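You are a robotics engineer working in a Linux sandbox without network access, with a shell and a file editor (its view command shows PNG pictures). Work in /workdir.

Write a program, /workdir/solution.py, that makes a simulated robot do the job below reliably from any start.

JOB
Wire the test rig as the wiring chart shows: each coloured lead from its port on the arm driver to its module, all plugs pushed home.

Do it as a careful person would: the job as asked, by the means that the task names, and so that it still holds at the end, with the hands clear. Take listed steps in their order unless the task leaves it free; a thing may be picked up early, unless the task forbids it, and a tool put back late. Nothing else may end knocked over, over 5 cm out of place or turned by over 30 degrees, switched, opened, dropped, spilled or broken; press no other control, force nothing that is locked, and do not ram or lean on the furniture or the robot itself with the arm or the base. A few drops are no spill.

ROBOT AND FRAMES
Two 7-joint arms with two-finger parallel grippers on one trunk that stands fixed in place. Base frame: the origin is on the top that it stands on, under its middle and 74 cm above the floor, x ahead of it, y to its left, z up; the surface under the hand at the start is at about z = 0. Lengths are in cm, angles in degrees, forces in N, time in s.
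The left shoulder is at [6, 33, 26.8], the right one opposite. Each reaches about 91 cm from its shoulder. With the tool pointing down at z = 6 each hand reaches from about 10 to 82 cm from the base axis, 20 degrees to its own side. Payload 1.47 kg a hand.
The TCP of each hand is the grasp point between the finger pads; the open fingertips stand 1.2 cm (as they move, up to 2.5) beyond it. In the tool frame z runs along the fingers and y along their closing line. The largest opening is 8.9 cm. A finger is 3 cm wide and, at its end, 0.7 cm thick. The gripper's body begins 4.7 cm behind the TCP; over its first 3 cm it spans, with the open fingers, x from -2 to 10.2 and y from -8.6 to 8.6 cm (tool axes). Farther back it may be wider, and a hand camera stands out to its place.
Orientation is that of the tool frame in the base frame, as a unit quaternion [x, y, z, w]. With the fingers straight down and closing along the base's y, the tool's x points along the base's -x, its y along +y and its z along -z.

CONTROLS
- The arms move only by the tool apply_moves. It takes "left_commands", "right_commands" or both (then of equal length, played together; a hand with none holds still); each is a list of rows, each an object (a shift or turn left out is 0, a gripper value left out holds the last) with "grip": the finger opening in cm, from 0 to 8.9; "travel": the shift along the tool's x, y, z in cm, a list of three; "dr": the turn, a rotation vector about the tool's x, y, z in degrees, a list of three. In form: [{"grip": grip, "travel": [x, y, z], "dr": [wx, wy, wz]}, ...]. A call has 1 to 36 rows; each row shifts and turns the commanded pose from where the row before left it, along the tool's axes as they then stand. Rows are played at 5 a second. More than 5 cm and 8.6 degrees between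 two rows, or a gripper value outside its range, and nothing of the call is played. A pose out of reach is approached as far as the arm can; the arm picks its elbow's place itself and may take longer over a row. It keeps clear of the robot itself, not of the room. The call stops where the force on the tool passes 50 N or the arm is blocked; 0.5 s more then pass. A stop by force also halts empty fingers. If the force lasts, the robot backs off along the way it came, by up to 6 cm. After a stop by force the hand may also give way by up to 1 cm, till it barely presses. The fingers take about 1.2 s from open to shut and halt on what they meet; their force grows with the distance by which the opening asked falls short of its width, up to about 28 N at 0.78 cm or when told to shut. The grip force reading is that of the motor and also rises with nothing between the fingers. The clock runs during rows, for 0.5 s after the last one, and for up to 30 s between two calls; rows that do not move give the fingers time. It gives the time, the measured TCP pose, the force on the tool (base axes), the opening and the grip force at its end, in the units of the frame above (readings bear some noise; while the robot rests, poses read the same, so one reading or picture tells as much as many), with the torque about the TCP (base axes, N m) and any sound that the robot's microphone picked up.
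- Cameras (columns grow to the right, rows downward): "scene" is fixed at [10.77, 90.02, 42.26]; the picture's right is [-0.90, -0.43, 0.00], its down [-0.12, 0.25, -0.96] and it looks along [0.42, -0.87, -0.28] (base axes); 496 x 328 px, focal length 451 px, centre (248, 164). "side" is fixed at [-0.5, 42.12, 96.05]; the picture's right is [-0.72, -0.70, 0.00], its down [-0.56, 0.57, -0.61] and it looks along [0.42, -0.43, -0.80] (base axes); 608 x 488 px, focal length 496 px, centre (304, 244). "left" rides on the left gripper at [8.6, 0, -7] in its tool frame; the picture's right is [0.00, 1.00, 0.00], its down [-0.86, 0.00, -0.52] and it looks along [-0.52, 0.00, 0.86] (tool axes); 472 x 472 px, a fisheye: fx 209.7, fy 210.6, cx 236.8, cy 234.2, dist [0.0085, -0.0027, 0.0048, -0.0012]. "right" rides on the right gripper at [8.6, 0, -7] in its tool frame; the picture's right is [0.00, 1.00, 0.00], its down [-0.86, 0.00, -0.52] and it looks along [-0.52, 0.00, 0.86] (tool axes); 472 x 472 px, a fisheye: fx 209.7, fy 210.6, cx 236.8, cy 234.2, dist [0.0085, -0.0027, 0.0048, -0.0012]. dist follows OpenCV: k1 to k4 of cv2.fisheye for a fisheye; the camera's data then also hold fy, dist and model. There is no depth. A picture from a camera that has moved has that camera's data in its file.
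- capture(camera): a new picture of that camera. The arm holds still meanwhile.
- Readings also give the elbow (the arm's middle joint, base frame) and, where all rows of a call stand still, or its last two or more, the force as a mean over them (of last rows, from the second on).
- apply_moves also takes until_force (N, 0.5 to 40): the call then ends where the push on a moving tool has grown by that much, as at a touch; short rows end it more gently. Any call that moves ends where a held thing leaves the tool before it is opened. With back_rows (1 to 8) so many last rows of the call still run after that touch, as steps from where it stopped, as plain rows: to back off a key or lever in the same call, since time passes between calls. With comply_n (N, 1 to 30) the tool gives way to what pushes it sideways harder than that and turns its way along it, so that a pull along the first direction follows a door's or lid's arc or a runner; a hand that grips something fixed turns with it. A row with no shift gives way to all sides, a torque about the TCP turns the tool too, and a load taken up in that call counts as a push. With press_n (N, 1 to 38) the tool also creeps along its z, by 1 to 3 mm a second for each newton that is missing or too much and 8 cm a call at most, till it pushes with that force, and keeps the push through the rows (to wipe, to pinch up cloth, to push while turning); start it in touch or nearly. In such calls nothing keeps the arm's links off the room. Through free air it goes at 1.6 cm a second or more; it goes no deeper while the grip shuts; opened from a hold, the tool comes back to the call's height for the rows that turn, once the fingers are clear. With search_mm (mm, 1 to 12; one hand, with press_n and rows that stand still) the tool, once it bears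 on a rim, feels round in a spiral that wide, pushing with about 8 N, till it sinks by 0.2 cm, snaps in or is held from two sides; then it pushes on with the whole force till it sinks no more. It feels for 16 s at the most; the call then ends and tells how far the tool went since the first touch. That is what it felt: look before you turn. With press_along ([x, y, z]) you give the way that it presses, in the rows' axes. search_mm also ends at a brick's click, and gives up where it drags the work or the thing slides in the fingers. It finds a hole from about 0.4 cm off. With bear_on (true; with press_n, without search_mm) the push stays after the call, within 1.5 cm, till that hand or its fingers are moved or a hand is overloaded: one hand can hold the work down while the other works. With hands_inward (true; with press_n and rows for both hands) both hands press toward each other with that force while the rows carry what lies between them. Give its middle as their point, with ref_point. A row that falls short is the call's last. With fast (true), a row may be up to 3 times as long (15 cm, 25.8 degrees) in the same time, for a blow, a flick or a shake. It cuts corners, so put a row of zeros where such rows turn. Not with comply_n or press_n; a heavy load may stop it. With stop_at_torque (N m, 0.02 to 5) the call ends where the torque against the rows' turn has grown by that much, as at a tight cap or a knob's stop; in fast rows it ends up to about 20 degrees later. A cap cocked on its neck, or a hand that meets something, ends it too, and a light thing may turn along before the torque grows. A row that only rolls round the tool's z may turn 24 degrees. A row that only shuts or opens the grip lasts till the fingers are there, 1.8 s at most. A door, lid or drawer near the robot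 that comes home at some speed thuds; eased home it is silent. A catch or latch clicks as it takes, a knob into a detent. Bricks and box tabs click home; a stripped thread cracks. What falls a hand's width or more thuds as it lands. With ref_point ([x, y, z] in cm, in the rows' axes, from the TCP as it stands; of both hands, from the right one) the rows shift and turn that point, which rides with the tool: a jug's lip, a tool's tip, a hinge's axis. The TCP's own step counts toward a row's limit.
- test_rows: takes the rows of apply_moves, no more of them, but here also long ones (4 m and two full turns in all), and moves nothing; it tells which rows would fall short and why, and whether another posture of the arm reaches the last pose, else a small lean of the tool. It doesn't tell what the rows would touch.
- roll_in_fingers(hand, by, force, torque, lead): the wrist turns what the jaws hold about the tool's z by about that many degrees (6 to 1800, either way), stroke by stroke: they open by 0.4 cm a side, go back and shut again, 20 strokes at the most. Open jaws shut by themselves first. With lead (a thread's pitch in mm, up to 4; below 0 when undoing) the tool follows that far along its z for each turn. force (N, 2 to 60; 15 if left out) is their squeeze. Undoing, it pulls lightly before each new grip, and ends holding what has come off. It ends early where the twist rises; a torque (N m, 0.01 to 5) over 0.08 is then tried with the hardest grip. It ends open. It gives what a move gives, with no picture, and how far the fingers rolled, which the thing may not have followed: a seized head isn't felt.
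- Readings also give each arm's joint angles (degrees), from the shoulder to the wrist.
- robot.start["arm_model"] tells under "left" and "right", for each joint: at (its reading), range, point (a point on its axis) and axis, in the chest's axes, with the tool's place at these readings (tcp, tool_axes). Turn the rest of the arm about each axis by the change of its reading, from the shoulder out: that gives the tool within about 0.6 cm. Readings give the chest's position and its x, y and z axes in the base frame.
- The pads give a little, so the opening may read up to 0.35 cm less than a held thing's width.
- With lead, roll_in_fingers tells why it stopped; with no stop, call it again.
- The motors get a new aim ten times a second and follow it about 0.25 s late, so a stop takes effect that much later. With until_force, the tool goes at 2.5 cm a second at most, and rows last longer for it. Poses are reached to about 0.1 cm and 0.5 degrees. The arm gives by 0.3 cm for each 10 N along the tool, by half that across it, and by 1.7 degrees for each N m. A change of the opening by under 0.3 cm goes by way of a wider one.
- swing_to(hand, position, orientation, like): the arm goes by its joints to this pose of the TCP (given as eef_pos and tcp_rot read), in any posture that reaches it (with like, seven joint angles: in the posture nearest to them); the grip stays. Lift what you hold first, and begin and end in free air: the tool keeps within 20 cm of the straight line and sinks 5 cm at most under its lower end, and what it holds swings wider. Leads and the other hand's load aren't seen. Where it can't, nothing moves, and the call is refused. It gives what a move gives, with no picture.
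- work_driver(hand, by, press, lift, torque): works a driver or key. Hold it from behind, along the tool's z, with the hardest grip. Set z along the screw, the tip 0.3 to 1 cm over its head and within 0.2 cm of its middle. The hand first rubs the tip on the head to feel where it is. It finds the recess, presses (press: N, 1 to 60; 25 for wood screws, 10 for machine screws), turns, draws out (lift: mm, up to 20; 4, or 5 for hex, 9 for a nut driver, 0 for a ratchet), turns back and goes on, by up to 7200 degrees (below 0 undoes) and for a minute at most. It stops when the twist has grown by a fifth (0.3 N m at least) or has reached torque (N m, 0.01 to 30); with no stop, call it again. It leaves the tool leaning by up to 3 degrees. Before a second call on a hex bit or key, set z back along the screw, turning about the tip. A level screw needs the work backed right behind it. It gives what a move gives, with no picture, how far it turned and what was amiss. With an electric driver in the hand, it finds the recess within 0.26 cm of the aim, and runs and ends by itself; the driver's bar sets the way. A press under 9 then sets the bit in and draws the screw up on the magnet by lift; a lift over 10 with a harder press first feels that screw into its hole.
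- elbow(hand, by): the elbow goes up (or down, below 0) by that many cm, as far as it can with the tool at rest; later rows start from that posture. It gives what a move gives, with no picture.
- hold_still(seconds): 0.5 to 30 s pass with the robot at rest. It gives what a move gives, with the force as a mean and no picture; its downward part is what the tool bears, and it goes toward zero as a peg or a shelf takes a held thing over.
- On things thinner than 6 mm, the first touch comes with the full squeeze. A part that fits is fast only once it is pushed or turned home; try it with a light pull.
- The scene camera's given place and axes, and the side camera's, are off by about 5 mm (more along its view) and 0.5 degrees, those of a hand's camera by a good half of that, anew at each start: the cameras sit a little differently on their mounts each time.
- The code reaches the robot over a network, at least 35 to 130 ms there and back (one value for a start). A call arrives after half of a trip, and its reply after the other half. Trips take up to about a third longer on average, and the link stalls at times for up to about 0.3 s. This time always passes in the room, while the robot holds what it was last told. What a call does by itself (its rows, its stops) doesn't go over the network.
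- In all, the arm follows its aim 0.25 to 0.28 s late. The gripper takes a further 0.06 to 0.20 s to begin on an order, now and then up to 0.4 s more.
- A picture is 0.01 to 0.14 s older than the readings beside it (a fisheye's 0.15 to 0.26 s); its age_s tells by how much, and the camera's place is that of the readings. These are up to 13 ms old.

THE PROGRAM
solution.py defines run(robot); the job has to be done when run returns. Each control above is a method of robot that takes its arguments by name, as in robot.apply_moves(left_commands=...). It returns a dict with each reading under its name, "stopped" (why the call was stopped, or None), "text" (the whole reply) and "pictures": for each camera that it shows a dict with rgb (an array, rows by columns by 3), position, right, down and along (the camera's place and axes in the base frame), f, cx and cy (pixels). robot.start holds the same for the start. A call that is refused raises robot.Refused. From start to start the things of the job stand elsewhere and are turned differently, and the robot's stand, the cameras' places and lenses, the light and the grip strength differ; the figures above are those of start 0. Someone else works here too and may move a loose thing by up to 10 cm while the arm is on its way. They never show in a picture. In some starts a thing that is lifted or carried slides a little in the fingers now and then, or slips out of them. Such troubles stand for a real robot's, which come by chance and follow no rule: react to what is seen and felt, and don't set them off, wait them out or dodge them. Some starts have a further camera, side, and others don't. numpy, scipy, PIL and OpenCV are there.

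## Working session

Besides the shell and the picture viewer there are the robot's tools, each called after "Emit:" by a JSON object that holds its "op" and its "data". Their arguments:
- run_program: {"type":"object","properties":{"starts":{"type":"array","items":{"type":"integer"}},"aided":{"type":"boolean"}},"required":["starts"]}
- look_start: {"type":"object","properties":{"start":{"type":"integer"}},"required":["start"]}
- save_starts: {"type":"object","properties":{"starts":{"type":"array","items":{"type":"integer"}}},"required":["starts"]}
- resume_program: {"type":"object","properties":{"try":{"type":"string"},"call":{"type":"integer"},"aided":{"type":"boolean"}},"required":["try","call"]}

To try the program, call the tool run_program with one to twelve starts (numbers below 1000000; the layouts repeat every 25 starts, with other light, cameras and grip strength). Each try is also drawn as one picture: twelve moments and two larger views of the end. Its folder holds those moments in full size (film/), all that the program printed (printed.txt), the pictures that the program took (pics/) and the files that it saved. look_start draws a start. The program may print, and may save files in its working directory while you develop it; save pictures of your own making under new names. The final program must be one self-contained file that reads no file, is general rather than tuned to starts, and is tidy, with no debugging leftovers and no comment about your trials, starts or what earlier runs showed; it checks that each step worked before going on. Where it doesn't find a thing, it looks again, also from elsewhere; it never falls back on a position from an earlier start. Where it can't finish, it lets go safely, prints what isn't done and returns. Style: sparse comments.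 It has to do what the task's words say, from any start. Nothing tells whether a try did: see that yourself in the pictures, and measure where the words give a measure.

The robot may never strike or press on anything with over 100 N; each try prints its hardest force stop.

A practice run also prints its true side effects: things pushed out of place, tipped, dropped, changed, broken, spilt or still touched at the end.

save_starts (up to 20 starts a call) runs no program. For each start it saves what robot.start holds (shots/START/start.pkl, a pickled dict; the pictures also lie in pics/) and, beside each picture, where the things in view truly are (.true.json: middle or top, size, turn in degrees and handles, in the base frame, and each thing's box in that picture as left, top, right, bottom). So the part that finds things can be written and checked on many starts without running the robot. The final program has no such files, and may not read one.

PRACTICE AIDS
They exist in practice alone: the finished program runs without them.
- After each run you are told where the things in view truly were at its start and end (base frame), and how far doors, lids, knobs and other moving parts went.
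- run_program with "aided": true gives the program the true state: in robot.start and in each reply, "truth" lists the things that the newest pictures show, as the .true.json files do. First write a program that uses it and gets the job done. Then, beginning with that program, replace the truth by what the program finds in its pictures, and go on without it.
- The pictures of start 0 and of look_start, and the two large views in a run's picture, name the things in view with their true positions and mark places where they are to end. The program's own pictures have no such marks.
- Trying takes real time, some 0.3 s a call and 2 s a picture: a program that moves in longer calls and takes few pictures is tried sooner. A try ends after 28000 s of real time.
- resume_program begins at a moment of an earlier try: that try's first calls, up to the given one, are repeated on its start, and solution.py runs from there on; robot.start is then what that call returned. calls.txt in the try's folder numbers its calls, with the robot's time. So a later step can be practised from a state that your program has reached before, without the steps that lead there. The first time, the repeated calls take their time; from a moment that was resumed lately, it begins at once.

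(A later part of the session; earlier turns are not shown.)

Emit:
{"op": "run_program", "data": {"starts": [800,801,802,803,804,805,806,807,808,809,810,811]}}

```text
start 800: the program ran to its end; ended at 612 s after 341 calls; force stops 0; side effects: none; picture: runs/045_start800/film.png
truly, at the start (base frame, cm): yellow lead middle [27.9, 1.3, 0.3]; yellow plug middle [39.4, 6.4, 0.8], turned -91.0 degrees; yellow plug middle [39.3, -0.8, 0.8], turned -91.0 degrees; red lead middle [24.7, -13.3, 0.3]; red plug middle [36.9, -14.1, 0.8], turned -111.0 degrees; red plug middle [34.3, -20.8, 0.8], turned -111.0 degrees; green lead middle [26.2, 22.0, 0.3]; green plug middle [36.6, 28.3, 0.8], turned -76.0 degrees; green plug middle [38.3, 21.3, 0.8], turned -76.0 degrees; blue lead middle [20.3, 9.7, 0.3]; blue plug middle [31.9, 13.6, 0.8], turned -88.0 degrees; blue plug middle [32.1, 6.4, 0.8], turned -88.0 degrees; rubber pad middle [30.0, -30.8, 1.4], turned -90.0 degrees; folded red t-shirt middle [24.0, 53.8, 3.1], turned -89.0 degrees; thumb nut middle [21.7, -30.8, 1.5], turned -90.0 degrees; clamp plate middle [38.0, -37.0, 2.3], turned -90.0 degrees
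truly, at the end (base frame, cm): yellow lead middle [30.8, 2.1, 2.0]; yellow plug middle [40.9, 13.9, 4.0], turned -90.0 degrees; yellow plug middle [40.9, -8.5, 4.0], turned -91.0 degrees; red lead middle [31.7, 20.4, 3.2]; red plug middle [40.9, 9.3, 4.1], turned -90.0 degrees; red plug middle [40.9, 31.5, 4.1], turned -90.0 degrees; green lead middle [30.7, -6.3, 2.2]; green plug middle [40.9, 4.7, 4.0], turned -90.0 degrees; green plug middle [40.9, -17.5, 4.1], turned -90.0 degrees; blue lead middle [30.7, 11.2, 2.2]; blue plug middle [40.9, 22.5, 4.1], turned -90.0 degrees; blue plug middle [40.9, 0.1, 4.1], turned -90.0 degrees; relay middle [30.0, -44.0, 2.4], turned -90.0 degrees; vacuum pump middle [30.0, -37.8, 3.8], turned -90.0 degrees; clamp plate middle [38.0, -37.0, 2.3], turned -90.0 degrees; large parts board middle [29.5, -37.0, 1.0], turned -90.0 degrees
All leads are plugged in as the chart shows.

start 801: the program ran to its end; ended at 509 s after 279 calls; force stops 0; side effects: none; picture: runs/045_start801/film.png
truly, at the start (base frame, cm): yellow lead middle [23.1, -2.0, 0.3]; yellow plug middle [33.2, 4.9, 0.8], turned -73.0 degrees; yellow plug middle [35.3, -2.1, 0.8], turned -73.0 degrees; red lead middle [20.7, -9.8, 0.5]; red plug middle [32.2, -12.8, 0.8], turned -127.0 degrees; red plug middle [28.9, -19.3, 0.8], turned -121.0 degrees; green lead middle [27.2, 26.3, 0.3]; green plug middle [39.2, 28.5, 0.8], turned -97.0 degrees; green plug middle [38.3, 21.3, 0.8], turned -97.0 degrees; blue lead middle [22.9, 12.0, 0.3]; blue plug middle [34.4, 16.1, 0.8], turned -87.0 degrees; blue plug middle [34.8, 8.9, 0.8], turned -87.0 degrees; rubber pad middle [30.0, -30.8, 1.4], turned -90.0 degrees; folded red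 t-shirt middle [24.0, 53.8, 3.1], turned -89.0 degrees; clamp plate middle [38.0, -37.0, 2.3], turned -90.0 degrees; thumb nut middle [21.7, -30.8, 1.5], turned -90.0 degrees
truly, at the end (base frame, cm): yellow lead middle [30.8, 2.9, 1.9]; yellow plug middle [41.0, 13.9, 4.0], turned -90.0 degrees; yellow plug middle [40.9, -8.5, 4.0], turned -91.0 degrees; red lead middle [31.4, 20.2, 3.7]; red plug middle [40.9, 9.3, 4.1], turned -90.0 degrees; red plug middle [40.9, 31.5, 4.1], turned -90.0 degrees; green lead middle [31.7, -6.3, 3.4]; green plug middle [40.9, -17.5, 4.1], turned -90.0 degrees; green plug middle [41.0, 4.7, 4.0], turned -90.0 degrees; blue lead middle [30.7, 11.1, 2.1]; blue plug middle [40.9, 22.5, 4.1], turned -90.0 degrees; blue plug middle [40.9, 0.1, 4.1], turned -90.0 degrees; relay middle [30.0, -44.0, 2.4], turned -90.0 degrees; vacuum pump middle [30.0, -37.8, 3.8], turned -90.0 degrees; clamp plate middle [38.0, -37.0, 2.3], turned -90.0 degrees; leaflet middle [55.9, -62.0, 15.4], turned -90.0 degrees
All leads are plugged in as the chart shows.

start 802: the program ran to its end; ended at 587 s after 324 calls; force stops 0; side effects: none; picture: runs/045_start802/film.png
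truly, at the start (base frame, cm): yellow lead middle [27.5, -4.1, 0.3]; yellow plug middle [38.1, 1.9, 0.8], turned -78.0 degrees; yellow plug middle [39.6, -5.1, 0.8], turned -78.0 degrees; red lead middle [21.7, -21.3, 0.3]; red plug middle [30.4, -13.0, 0.8], turned -61.0 degrees; red plug middle [33.9, -19.3, 0.8], turned -61.0 degrees; green lead middle [16.4, 20.9, 0.3]; green plug middle [25.7, 28.9, 0.8], turned -67.0 degrees; green plug middle [28.5, 22.2, 0.8], turned -67.0 degrees; blue lead middle [27.8, 16.1, 0.3]; blue plug middle [39.1, 20.7, 0.8], turned -85.0 degrees; blue plug middle [39.8, 13.6, 0.8], turned -85.0 degrees; folded red t-shirt middle [24.0, 53.8, 3.1], turned -89.0 degrees; folded red t-shirt middle [24.3, 54.2, 1.0], turned -91.0 degrees; rubber pad middle [30.0, -30.8, 1.4], turned -90.0 degrees; clamp plate middle [38.0, -37.0, 2.3], turned -90.0 degrees
truly, at the end (base frame, cm): yellow lead middle [30.7, 2.8, 2.1]; yellow plug middle [40.9, 13.9, 4.1], turned -90.0 degrees; yellow plug middle [40.9, -8.5, 4.0], turned -90.0 degrees; red lead middle [31.6, 20.1, 3.7]; red plug middle [40.9, 9.3, 4.1], turned -90.0 degrees; red plug middle [40.9, 31.5, 4.1], turned -90.0 degrees; green lead middle [30.7, -6.3, 2.2]; green plug middle [40.9, 4.7, 4.1], turned -90.0 degrees; green plug middle [41.0, -17.5, 4.1], turned -90.0 degrees; blue lead middle [30.8, 11.3, 1.9]; blue plug middle [40.9, 22.5, 4.0], turned -90.0 degrees; blue plug middle [40.9, 0.1, 4.1], turned -90.0 degrees; relay middle [30.0, -44.0, 2.4], turned -90.0 degrees; vacuum pump middle [30.0, -37.8, 3.8], turned -90.0 degrees; clamp plate middle [38.0, -37.0, 2.3], turned -90.0 degrees; large parts board middle [29.5, -37.0, 1.0], turned -90.0 degrees
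All leads are plugged in as the chart shows.

start 803: the program ran to its end; ended at 545 s after 295 calls; force stops 0; side effects: none; picture: runs/045_start803/film.png
truly, at the start (base frame, cm): yellow lead middle [30.2, 8.1, 0.3]; yellow plug middle [42.4, 8.9, 0.8], turned -103.0 degrees; yellow plug middle [40.7, 1.9, 0.8], turned -103.0 degrees; red lead middle [29.3, -5.5, 0.3]; red plug middle [41.2, -2.9, 0.8], turned -95.0 degrees; red plug middle [40.6, -10.1, 0.8], turned -95.0 degrees; green lead middle [23.3, 30.1, 0.3]; green plug middle [34.3, 35.5, 0.8], turned -81.0 degrees; green plug middle [35.4, 28.4, 0.8], turned -81.0 degrees; blue lead middle [33.0, 25.5, 0.3]; blue plug middle [45.2, 29.6, 0.8], turned -116.0 degrees; blue plug middle [42.0, 23.1, 0.8], turned -116.0 degrees; rubber pad middle [35.0, -25.8, 1.4], turned -90.0 degrees; clamp plate middle [43.0, -32.0, 2.3], turned -90.0 degrees; thumb nut middle [26.7, -25.8, 1.5], turned -90.0 degrees; folded red t-shirt middle [29.0, 58.8, 3.1], turned -89.0 degrees
truly, at the end (base frame, cm): yellow lead middle [35.8, 8.0, 2.0]; yellow plug middle [46.0, 18.9, 4.0], turned -90.0 degrees; yellow plug middle [45.9, -3.5, 4.1], turned -90.0 degrees; red lead middle [36.8, 25.4, 3.1]; red plug middle [45.9, 14.3, 4.1], turned -90.0 degrees; red plug middle [46.0, 36.5, 4.1], turned -90.0 degrees; green lead middle [35.7, -1.4, 2.1]; green plug middle [46.0, 9.7, 4.0], turned -90.0 degrees; green plug middle [45.9, -12.5, 4.1], turned -90.0 degrees; blue lead middle [36.7, 14.5, 2.3]; blue plug middle [45.9, 27.5, 4.1], turned -90.0 degrees; blue plug middle [45.9, 5.1, 4.1], turned -91.0 degrees; relay middle [35.0, -39.0, 2.4], turned -90.0 degrees; vacuum pump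 middle [35.0, -32.8, 3.8], turned -90.0 degrees; thumb nut middle [26.7, -38.2, 1.5], turned -90.0 degrees; pump chassis middle [31.0, -57.0, 4.1], turned -90.0 degrees
All leads are plugged in as the chart shows.

start 804: the program ran to its end; ended at 611 s after 330 calls; force stops 0; side effects: none; picture: runs/045_start804/film.png
truly, at the start (base frame, cm): yellow lead middle [28.7, -1.9, 0.3]; yellow plug middle [38.6, 5.4, 0.8], turned -71.0 degrees; yellow plug middle [40.8, -1.5, 0.8], turned -71.0 degrees; red lead middle [22.0, -6.6, 0.4]; red plug middle [34.0, -8.8, 0.8], turned -116.0 degrees; red plug middle [30.7, -15.3, 0.8], turned -119.0 degrees; green lead middle [23.6, 32.9, 0.3]; green plug middle [35.8, 32.8, 0.8], turned -108.0 degrees; green plug middle [33.6, 26.0, 0.8], turned -108.0 degrees; blue lead middle [29.2, 20.5, 0.3]; blue plug middle [41.4, 19.2, 0.8], turned -113.0 degrees; blue plug middle [38.6, 12.5, 0.8], turned -113.0 degrees; rubber pad middle [35.0, -30.8, 1.4], turned -90.0 degrees; thumb nut middle [26.7, -30.8, 1.5], turned -90.0 degrees; clamp plate middle [43.0, -37.0, 2.3], turned -90.0 degrees; vacuum pump middle [35.0, -37.8, 3.8], turned -90.0 degrees
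truly, at the end (base frame, cm): yellow lead middle [35.8, 2.8, 1.9]; yellow plug middle [45.9, 13.9, 4.1], turned -90.0 degrees; yellow plug middle [45.9, -8.5, 4.0], turned -90.0 degrees; red lead middle [35.7, 20.3, 2.1]; red plug middle [45.9, 31.5, 4.0], turned -90.0 degrees; red plug middle [46.0, 9.3, 4.0], turned -90.0 degrees; green lead middle [36.6, -6.2, 3.6]; green plug middle [46.0, -17.5, 4.1], turned -90.0 degrees; green plug middle [45.9, 4.7, 4.1], turned -90.0 degrees; blue lead middle [35.7, 11.3, 2.0]; blue plug middle [45.9, 22.5, 4.0], turned -90.0 degrees; blue plug middle [45.9, 0.1, 4.0], turned -90.0 degrees; relay middle [35.0, -44.0, 2.4], turned -90.0 degrees; vacuum pump middle [35.0, -37.8, 3.8], turned -90.0 degrees; clamp plate middle [43.0, -37.0, 2.3], turned -90.0 degrees; thumb nut middle [26.7, -43.2, 1.5], turned -90.0 degrees
All leads are plugged in as the chart shows.

start 805: the program ran to its end; ended at 613 s after 373 calls; force stops 0; side effects: none; picture: runs/045_start805/film.png
truly, at the start (base frame, cm): yellow lead middle [23.9, -0.9, 0.3]; yellow plug middle [36.0, 0.3, 0.8], turned -101.0 degrees; yellow plug middle [34.6, -6.7, 0.8], turned -102.0 degrees; red lead middle [27.1, -17.2, 0.3]; red plug middle [39.0, -14.4, 0.8], turned -94.0 degrees; red plug middle [38.5, -21.6, 0.8], turned -94.0 degrees; green lead middle [19.2, 17.1, 0.3]; green plug middle [30.8, 20.9, 0.8], turned -89.0 degrees; green plug middle [30.9, 13.7, 0.8], turned -89.0 degrees; blue lead middle [26.3, 11.5, 0.4]; blue plug middle [38.0, 13.2, 0.8], turned -97.0 degrees; blue plug middle [37.1, 6.1, 0.8], turned -97.0 degrees; rubber pad middle [30.0, -30.8, 1.4], turned -90.0 degrees; folded red t-shirt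 middle [24.0, 53.8, 3.1], turned -89.0 degrees; folded red t-shirt middle [24.3, 54.2, 1.0], turned -91.0 degrees; thumb nut middle [21.7, -30.8, 1.5], turned -90.0 degrees
truly, at the end (base frame, cm): yellow lead middle [30.7, 2.7, 2.0]; yellow plug middle [40.9, 13.9, 4.0], turned -89.0 degrees; yellow plug middle [40.9, -8.5, 4.0], turned -91.0 degrees; red lead middle [31.7, 20.3, 3.2]; red plug middle [40.9, 9.3, 4.0], turned -90.0 degrees; red plug middle [40.9, 31.5, 4.1], turned -90.0 degrees; green lead middle [30.8, -6.1, 2.1]; green plug middle [40.9, 4.7, 4.0], turned -90.0 degrees; green plug middle [41.0, -17.5, 4.1], turned -90.0 degrees; blue lead middle [31.0, 13.0, 1.6]; blue plug middle [40.9, 22.4, 4.0], turned -88.0 degrees; blue plug middle [40.9, 0.2, 4.0], turned -92.0 degrees; relay middle [30.0, -44.0, 2.4], turned -90.0 degrees; vacuum pump middle [30.0, -37.8, 3.8], turned -90.0 degrees; clamp plate middle [38.0, -37.0, 2.3], turned -90.0 degrees; large parts board middle [29.5, -37.0, 1.0], turned -90.0 degrees
All leads are plugged in as the chart shows.

start 806: the program ran to its end; ended at 511 s after 289 calls; force stops 0; side effects: none; picture: runs/045_start806/film.png
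truly, at the start (base frame, cm): yellow lead middle [32.7, 0.3, 0.3]; yellow plug middle [44.9, 0.7, 0.8], turned -106.0 degrees; yellow plug middle [42.9, -6.3, 0.8], turned -106.0 degrees; red lead middle [18.9, 0.8, 0.4]; red plug middle [31.1, 0.5, 0.8], turned -108.0 degrees; red plug middle [28.7, -6.3, 0.8], turned -109.0 degrees; green lead middle [29.3, 27.2, 0.3]; green plug middle [41.4, 28.8, 0.8], turned -100.0 degrees; green plug middle [40.2, 21.7, 0.8], turned -100.0 degrees; blue lead middle [28.2, 13.5, 0.3]; blue plug middle [40.1, 16.0, 0.8], turned -95.0 degrees; blue plug middle [39.5, 8.9, 0.8], turned -95.0 degrees; rubber pad middle [35.0, -30.8, 1.4], turned -90.0 degrees; thumb nut middle [26.7, -30.8, 1.5], turned -90.0 degrees; vacuum pump middle [35.0, -37.8, 3.8], turned -90.0 degrees; clamp plate middle [43.0, -37.0, 2.3], turned -90.0 degrees
truly, at the end (base frame, cm): yellow lead middle [35.8, 2.7, 1.9]; yellow plug middle [45.9, 13.9, 4.0], turned -89.0 degrees; yellow plug middle [46.0, -8.5, 4.0], turned -90.0 degrees; red lead middle [35.7, 20.3, 2.1]; red plug middle [46.0, 31.5, 4.1], turned -90.0 degrees; red plug middle [46.0, 9.3, 4.0], turned -90.0 degrees; green lead middle [36.6, -6.2, 3.5]; green plug middle [46.0, -17.5, 4.1], turned -90.0 degrees; green plug middle [46.0, 4.7, 4.0], turned -90.0 degrees; blue lead middle [35.9, 10.5, 1.8]; blue plug middle [45.9, 22.5, 4.0], turned -89.0 degrees; blue plug middle [45.9, 0.1, 4.0], turned -91.0 degrees; relay middle [35.0, -44.0, 2.4], turned -90.0 degrees; vacuum pump middle [35.0, -37.8, 3.8], turned -90.0 degrees; clamp plate middle [43.0, -37.0, 2.3], turned -90.0 degrees; thumb nut middle [26.7, -43.2, 1.5], turned -90.0 degrees
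All leads are plugged in as the chart shows.

start 807: the program ran to its end; ended at 581 s after 316 calls; force stops 0; side effects: none; picture: runs/045_start807/film.png
truly, at the start (base frame, cm): yellow lead middle [31.2, 9.6, 0.3]; yellow plug middle [43.0, 6.8, 0.8], turned -121.0 degrees; yellow plug middle [39.4, 0.6, 0.8], turned -121.0 degrees; red lead middle [33.5, -15.6, 0.3]; red plug middle [44.6, -10.6, 0.8], turned -83.0 degrees; red plug middle [45.5, -17.7, 0.8], turned -83.0 degrees; green lead middle [27.6, 41.9, 0.3]; green plug middle [39.3, 38.6, 0.8], turned -123.0 degrees; green plug middle [35.4, 32.5, 0.8], turned -123.0 degrees; blue lead middle [33.0, 21.7, 0.3]; blue plug middle [45.2, 20.7, 0.8], turned -112.0 degrees; blue plug middle [42.6, 14.0, 0.8], turned -112.0 degrees; rubber pad middle [35.0, -25.8, 1.4], turned -90.0 degrees; folded red t-shirt middle [29.0, 58.8, 3.1], turned -89.0 degrees; clamp plate middle [43.0, -32.0, 2.3], turned -90.0 degrees; folded red t-shirt middle [29.3, 59.2, 1.0], turned -91.0 degrees
truly, at the end (base frame, cm): yellow lead middle [35.7, 7.7, 2.0]; yellow plug middle [45.9, 18.9, 4.0], turned -90.0 degrees; yellow plug middle [45.9, -3.5, 4.0], turned -91.0 degrees; red lead middle [35.7, 25.3, 2.2]; red plug middle [45.9, 36.5, 4.1], turned -90.0 degrees; red plug middle [45.9, 14.3, 4.0], turned -90.0 degrees; green lead middle [36.6, -1.2, 3.6]; green plug middle [45.9, -12.5, 4.1], turned -90.0 degrees; green plug middle [45.9, 9.7, 4.1], turned -90.0 degrees; blue lead middle [35.7, 16.4, 2.0]; blue plug middle [46.0, 27.5, 4.0], turned -90.0 degrees; blue plug middle [45.9, 5.1, 4.1], turned -90.0 degrees; relay middle [35.0, -39.0, 2.4], turned -90.0 degrees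; vacuum pump middle [35.0, -32.8, 3.8], turned -90.0 degrees; thumb nut middle [26.7, -38.2, 1.5], turned -90.0 degrees; pump chassis middle [31.0, -57.0, 4.1], turned -90.0 degrees
All leads are plugged in as the chart shows.

start 808: the program ran to its end; ended at 565 s after 310 calls; force stops 0; side effects: none; picture: runs/045_start808/film.png
truly, at the start (base frame, cm): yellow lead middle [25.8, 0.6, 0.3]; yellow plug middle [37.3, 4.6, 0.8], turned -88.0 degrees; yellow plug middle [37.5, -2.6, 0.8], turned -88.0 degrees; red lead middle [16.2, -9.1, 0.3]; red plug middle [28.4, -8.6, 0.8], turned -105.0 degrees; red plug middle [26.5, -15.6, 0.8], turned -105.0 degrees; green lead middle [26.1, 17.7, 0.3]; green plug middle [38.5, 20.7, 0.8], turned -89.0 degrees; green plug middle [36.8, 13.5, 0.8], turned -92.0 degrees; blue lead middle [26.2, 19.4, 0.4]; blue plug middle [36.7, 24.3, 0.8], turned -85.0 degrees; blue plug middle [38.8, 17.4, 0.8], turned -87.0 degrees; folded red t-shirt middle [24.0, 53.8, 3.1], turned -89.0 degrees; folded red t-shirt middle [24.3, 54.2, 1.0], turned -91.0 degrees; rubber pad middle [30.0, -30.8, 1.4], turned -90.0 degrees
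truly, at the end (base frame, cm): yellow lead middle [30.8, 2.8, 1.8]; yellow plug middle [41.0, 13.9, 4.0], turned -90.0 degrees; yellow plug middle [41.0, -8.5, 4.0], turned -91.0 degrees; red lead middle [32.3, 20.3, 3.8]; red plug middle [41.0, 9.3, 4.0], turned -90.0 degrees; red plug middle [40.9, 31.5, 4.1], turned -89.0 degrees; green lead middle [31.7, -6.2, 3.5]; green plug middle [41.0, -17.5, 4.1], turned -90.0 degrees; green plug middle [40.9, 4.7, 4.0], turned -90.0 degrees; blue lead middle [30.8, 11.4, 2.0]; blue plug middle [40.9, 22.5, 4.0], turned -90.0 degrees; blue plug middle [41.0, 0.1, 4.0], turned -90.0 degrees; relay middle [30.0, -44.0, 2.4], turned -90.0 degrees; vacuum pump middle [30.0, -37.8, 3.8], turned -90.0 degrees; clamp plate middle [38.0, -37.0, 2.3], turned -90.0 degrees; large parts board middle [29.5, -37.0, 1.0], turned -90.0 degrees
All leads are plugged in as the chart shows.

start 809: the program ran to its end; ended at 594 s after 355 calls; force stops 0; side effects: none; picture: runs/045_start809/film.png
truly, at the start (base frame, cm): yellow lead middle [29.1, -1.4, 0.3]; yellow plug middle [37.3, 6.2, 0.8], turned -72.0 degrees; yellow plug middle [39.6, -0.6, 0.8], turned -72.0 degrees; red lead middle [11.6, -6.0, 0.3]; red plug middle [21.7, 0.8, 0.8], turned -73.0 degrees; red plug middle [23.8, -6.1, 0.8], turned -73.0 degrees; green lead middle [26.6, 28.3, 0.3]; green plug middle [38.3, 31.5, 0.8], turned -92.0 degrees; green plug middle [38.1, 24.3, 0.8], turned -92.0 degrees; blue lead middle [18.3, 6.8, 0.3]; blue plug middle [28.8, 13.2, 0.8], turned -76.0 degrees; blue plug middle [30.5, 6.2, 0.8], turned -76.0 degrees; rubber pad middle [30.0, -30.8, 1.4], turned -90.0 degrees; clamp plate middle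 [38.0, -37.0, 2.3], turned -90.0 degrees; thumb nut middle [21.7, -30.8, 1.5], turned -90.0 degrees; vacuum pump middle [30.0, -37.8, 3.8], turned -90.0 degrees
truly, at the end (base frame, cm): yellow lead middle [31.4, 2.2, 1.9]; yellow plug middle [41.0, 13.9, 4.0], turned -89.0 degrees; yellow plug middle [41.0, -8.5, 4.0], turned -90.0 degrees; red lead middle [30.7, 20.3, 2.1]; red plug middle [40.9, 31.5, 4.1], turned -90.0 degrees; red plug middle [40.9, 9.3, 4.0], turned -90.0 degrees; green lead middle [31.8, -6.2, 3.2]; green plug middle [41.0, -17.5, 4.0], turned -90.0 degrees; green plug middle [40.9, 4.7, 4.0], turned -90.0 degrees; blue lead middle [30.8, 11.2, 1.7]; blue plug middle [41.0, 22.5, 4.0], turned -90.0 degrees; blue plug middle [41.0, 0.1, 4.0], turned -90.0 degrees; relay middle [30.0, -44.0, 2.4], turned -90.0 degrees; vacuum pump middle [30.0, -37.8, 3.8], turned -90.0 degrees; clamp plate middle [38.0, -37.0, 2.3], turned -90.0 degrees; leaflet middle [55.9, -62.0, 15.4], turned -90.0 degrees
All leads are plugged in as the chart shows.

start 810: the program ran to its end; ended at 552 s after 321 calls; force stops 0; side effects: none; picture: runs/045_start810/film.png
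truly, at the start (base frame, cm): yellow lead middle [21.3, -7.5, 0.4]; yellow plug middle [30.0, 1.1, 0.8], turned -64.0 degrees; yellow plug middle [33.2, -5.4, 0.8], turned -64.0 degrees; red lead middle [13.0, -13.4, 0.3]; red plug middle [23.8, -7.5, 0.8], turned -79.0 degrees; red plug middle [25.2, -14.6, 0.8], turned -79.0 degrees; green lead middle [25.3, 30.4, 0.3]; green plug middle [37.5, 30.9, 0.8], turned -105.0 degrees; green plug middle [35.6, 24.0, 0.8], turned -105.0 degrees; blue lead middle [27.3, 17.0, 0.3]; blue plug middle [39.4, 18.9, 0.8], turned -98.0 degrees; blue plug middle [38.4, 11.8, 0.8], turned -98.0 degrees; folded red t-shirt middle [24.0, 53.8, 3.1], turned -89.0 degrees; folded red t-shirt middle [24.3, 54.2, 1.0], turned -91.0 degrees; rubber pad middle [30.0, -30.8, 1.4], turned -90.0 degrees; thumb nut middle [21.7, -30.8, 1.5], turned -90.0 degrees
truly, at the end (base frame, cm): yellow lead middle [30.7, 3.1, 1.8]; yellow plug middle [40.9, 13.8, 4.0], turned -87.0 degrees; yellow plug middle [40.9, -8.4, 4.0], turned -93.0 degrees; red lead middle [30.7, 20.3, 2.0]; red plug middle [41.0, 31.5, 4.0], turned -90.0 degrees; red plug middle [40.9, 9.3, 3.9], turned -90.0 degrees; green lead middle [31.6, -6.2, 3.3]; green plug middle [41.0, -17.5, 4.0], turned -90.0 degrees; green plug middle [40.9, 4.7, 4.0], turned -90.0 degrees; blue lead middle [30.7, 11.1, 1.9]; blue plug middle [40.9, 22.4, 4.0], turned -88.0 degrees; blue plug middle [41.0, 0.1, 4.0], turned -90.0 degrees; relay middle [30.0, -44.0, 2.4], turned -90.0 degrees; vacuum pump middle [30.0, -37.8, 3.8], turned -90.0 degrees; clamp plate middle [38.0, -37.0, 2.3], turned -90.0 degrees; large parts board middle [29.5, -37.0, 1.0], turned -90.0 degrees
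All leads are plugged in as the chart shows.

start 811: the program ran to its end; ended at 579 s after 312 calls; force stops 0; side effects: none; picture: runs/045_start811/film.png
truly, at the start (base frame, cm): yellow lead middle [27.6, 0.7, 0.3]; yellow plug middle [38.4, 6.2, 0.8], turned -80.0 degrees; yellow plug middle [39.7, -0.9, 0.8], turned -80.0 degrees; red lead middle [27.3, -13.7, 0.3]; red plug middle [38.3, -8.4, 0.8], turned -81.0 degrees; red plug middle [39.3, -15.5, 0.8], turned -81.0 degrees; green lead middle [27.5, 24.3, 0.3]; green plug middle [38.9, 28.9, 0.8], turned -85.0 degrees; green plug middle [39.5, 21.7, 0.8], turned -85.0 degrees; blue lead middle [22.3, 15.7, 0.3]; blue plug middle [34.3, 18.0, 0.8], turned -96.0 degrees; blue plug middle [33.5, 10.9, 0.8], turned -96.0 degrees; rubber pad middle [30.0, -30.8, 1.4], turned -90.0 degrees; clamp plate middle [38.0, -37.0, 2.3], turned -90.0 degrees; vacuum pump middle [30.0, -37.8, 3.8], turned -90.0 degrees; folded red t-shirt middle [24.0, 53.8, 3.1], turned -89.0 degrees
truly, at the end (base frame, cm): yellow lead middle [30.9, 3.5, 2.0]; yellow plug middle [40.9, 13.9, 4.1], turned -90.0 degrees; yellow plug middle [41.0, -8.4, 4.0], turned -91.0 degrees; red lead middle [31.5, 20.2, 3.6]; red plug middle [40.9, 9.3, 4.0], turned -91.0 degrees; red plug middle [41.0, 31.5, 4.0], turned -90.0 degrees; green lead middle [32.0, -6.4, 3.2]; green plug middle [41.0, -17.5, 4.0], turned -91.0 degrees; green plug middle [40.9, 4.7, 4.0], turned -90.0 degrees; blue lead middle [30.7, 11.3, 2.1]; blue plug middle [40.9, 22.5, 4.1], turned -90.0 degrees; blue plug middle [40.9, 0.1, 4.1], turned -90.0 degrees; relay middle [30.0, -44.0, 2.4], turned -90.0 degrees; vacuum pump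 middle [30.0, -37.8, 3.8], turned -90.0 degrees; clamp plate middle [38.0, -37.0, 2.3], turned -90.0 degrees; large parts board middle [29.5, -37.0, 1.0], turned -90.0 degrees
All leads are plugged in as the chart shows.
```

View /workdir/runs/045_start810/film.png

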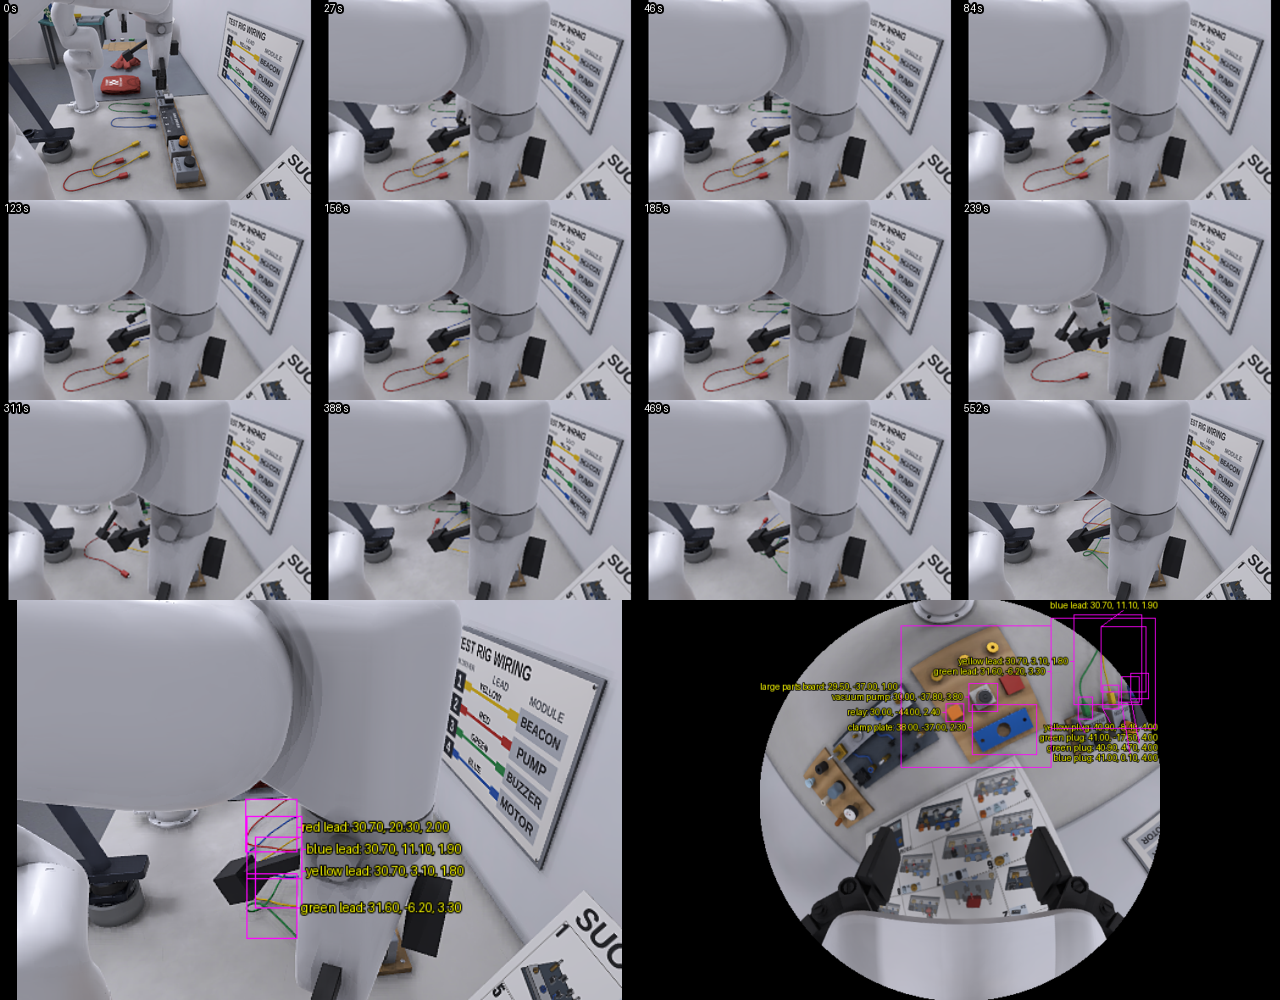

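```bash
cd /workdir; md5sum solution.py final_v2.py; ls runs/045_start810; for d in runs/045_*; do echo $d $(grep -c . $d/calls.txt) $(grep -ci -E 'thud|pop|crack' $d/calls.txt); done; head -c 1200 runs/045_start810/calls.txt; cat runs/045_start810/printed.txt
```

```text
7933bedbab4d7664adf826857e75acb2  solution.py
7933bedbab4d7664adf826857e75acb2  final_v2.py
calls.txt
film
film.png
pics
printed.txt
solution.py
runs/045_start800 341 0
runs/045_start801 279 0
runs/045_start802 324 0
runs/045_start803 295 0
runs/045_start804 330 0
runs/045_start805 373 0
runs/045_start806 289 0
runs/045_start807 316 0
runs/045_start808 310 0
runs/045_start809 355 0
runs/045_start810 321 0
runs/045_start811 312 0
1 3.1 s apply_moves
2 3.9 s apply_moves
3 9.8 s swing_to
4 11.1 s apply_moves
5 12.2 s hold_still
6 12.2 s capture
7 14.2 s apply_moves
8 15.3 s hold_still
9 15.3 s capture
10 18.4 s apply_moves
11 19.4 s hold_still
12 19.4 s capture
13 21.8 s apply_moves
14 22.8 s hold_still
15 22.8 s capture
16 26.2 s apply_moves
17 27.2 s hold_still
18 27.3 s capture
19 29.6 s apply_moves
20 30.6 s hold_still
21 30.7 s capture
22 32.0 s apply_moves
23 34.3 s apply_moves
24 35.4 s hold_still
25 35.4 s capture
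26 39.0 s apply_moves
27 40.0 s hold_still
28 40.1 s capture
29 43.0 s apply_moves
30 44.1 s hold_still
31 44.1 s capture
32 46.3 s apply_moves
33 47.4 s hold_still
34 47.5 s capture
35 50.2 s apply_moves
36 51.2 s hold_still
37 51.2 s capture
38 64.2 s apply_moves
39 65.3 s hold_still
40 65.3 s capture
41 67.4 s apply_moves
42 69.2 s apply_moves
43 70.4 s apply_moves
44 77.8 s apply_moves
45 78.8 s hold_still
46 78.9 s capture
47 79.7 s apply_moves
48 80.4 s apply_moves
49 83.9 s apply_moves
50 84.8 s apply_moves
51 86.1 s apply_moves
52 88.5 s apply_moves
53 89.5 s hold_still
54 89.6 s capture
55 92.5 s apply_moves
56 93.6 s hold_still
57 93.6 s capture
58 95.8 s apply_moves
59 96.8 s holdAll leads are plugged in as the chart shows.
```

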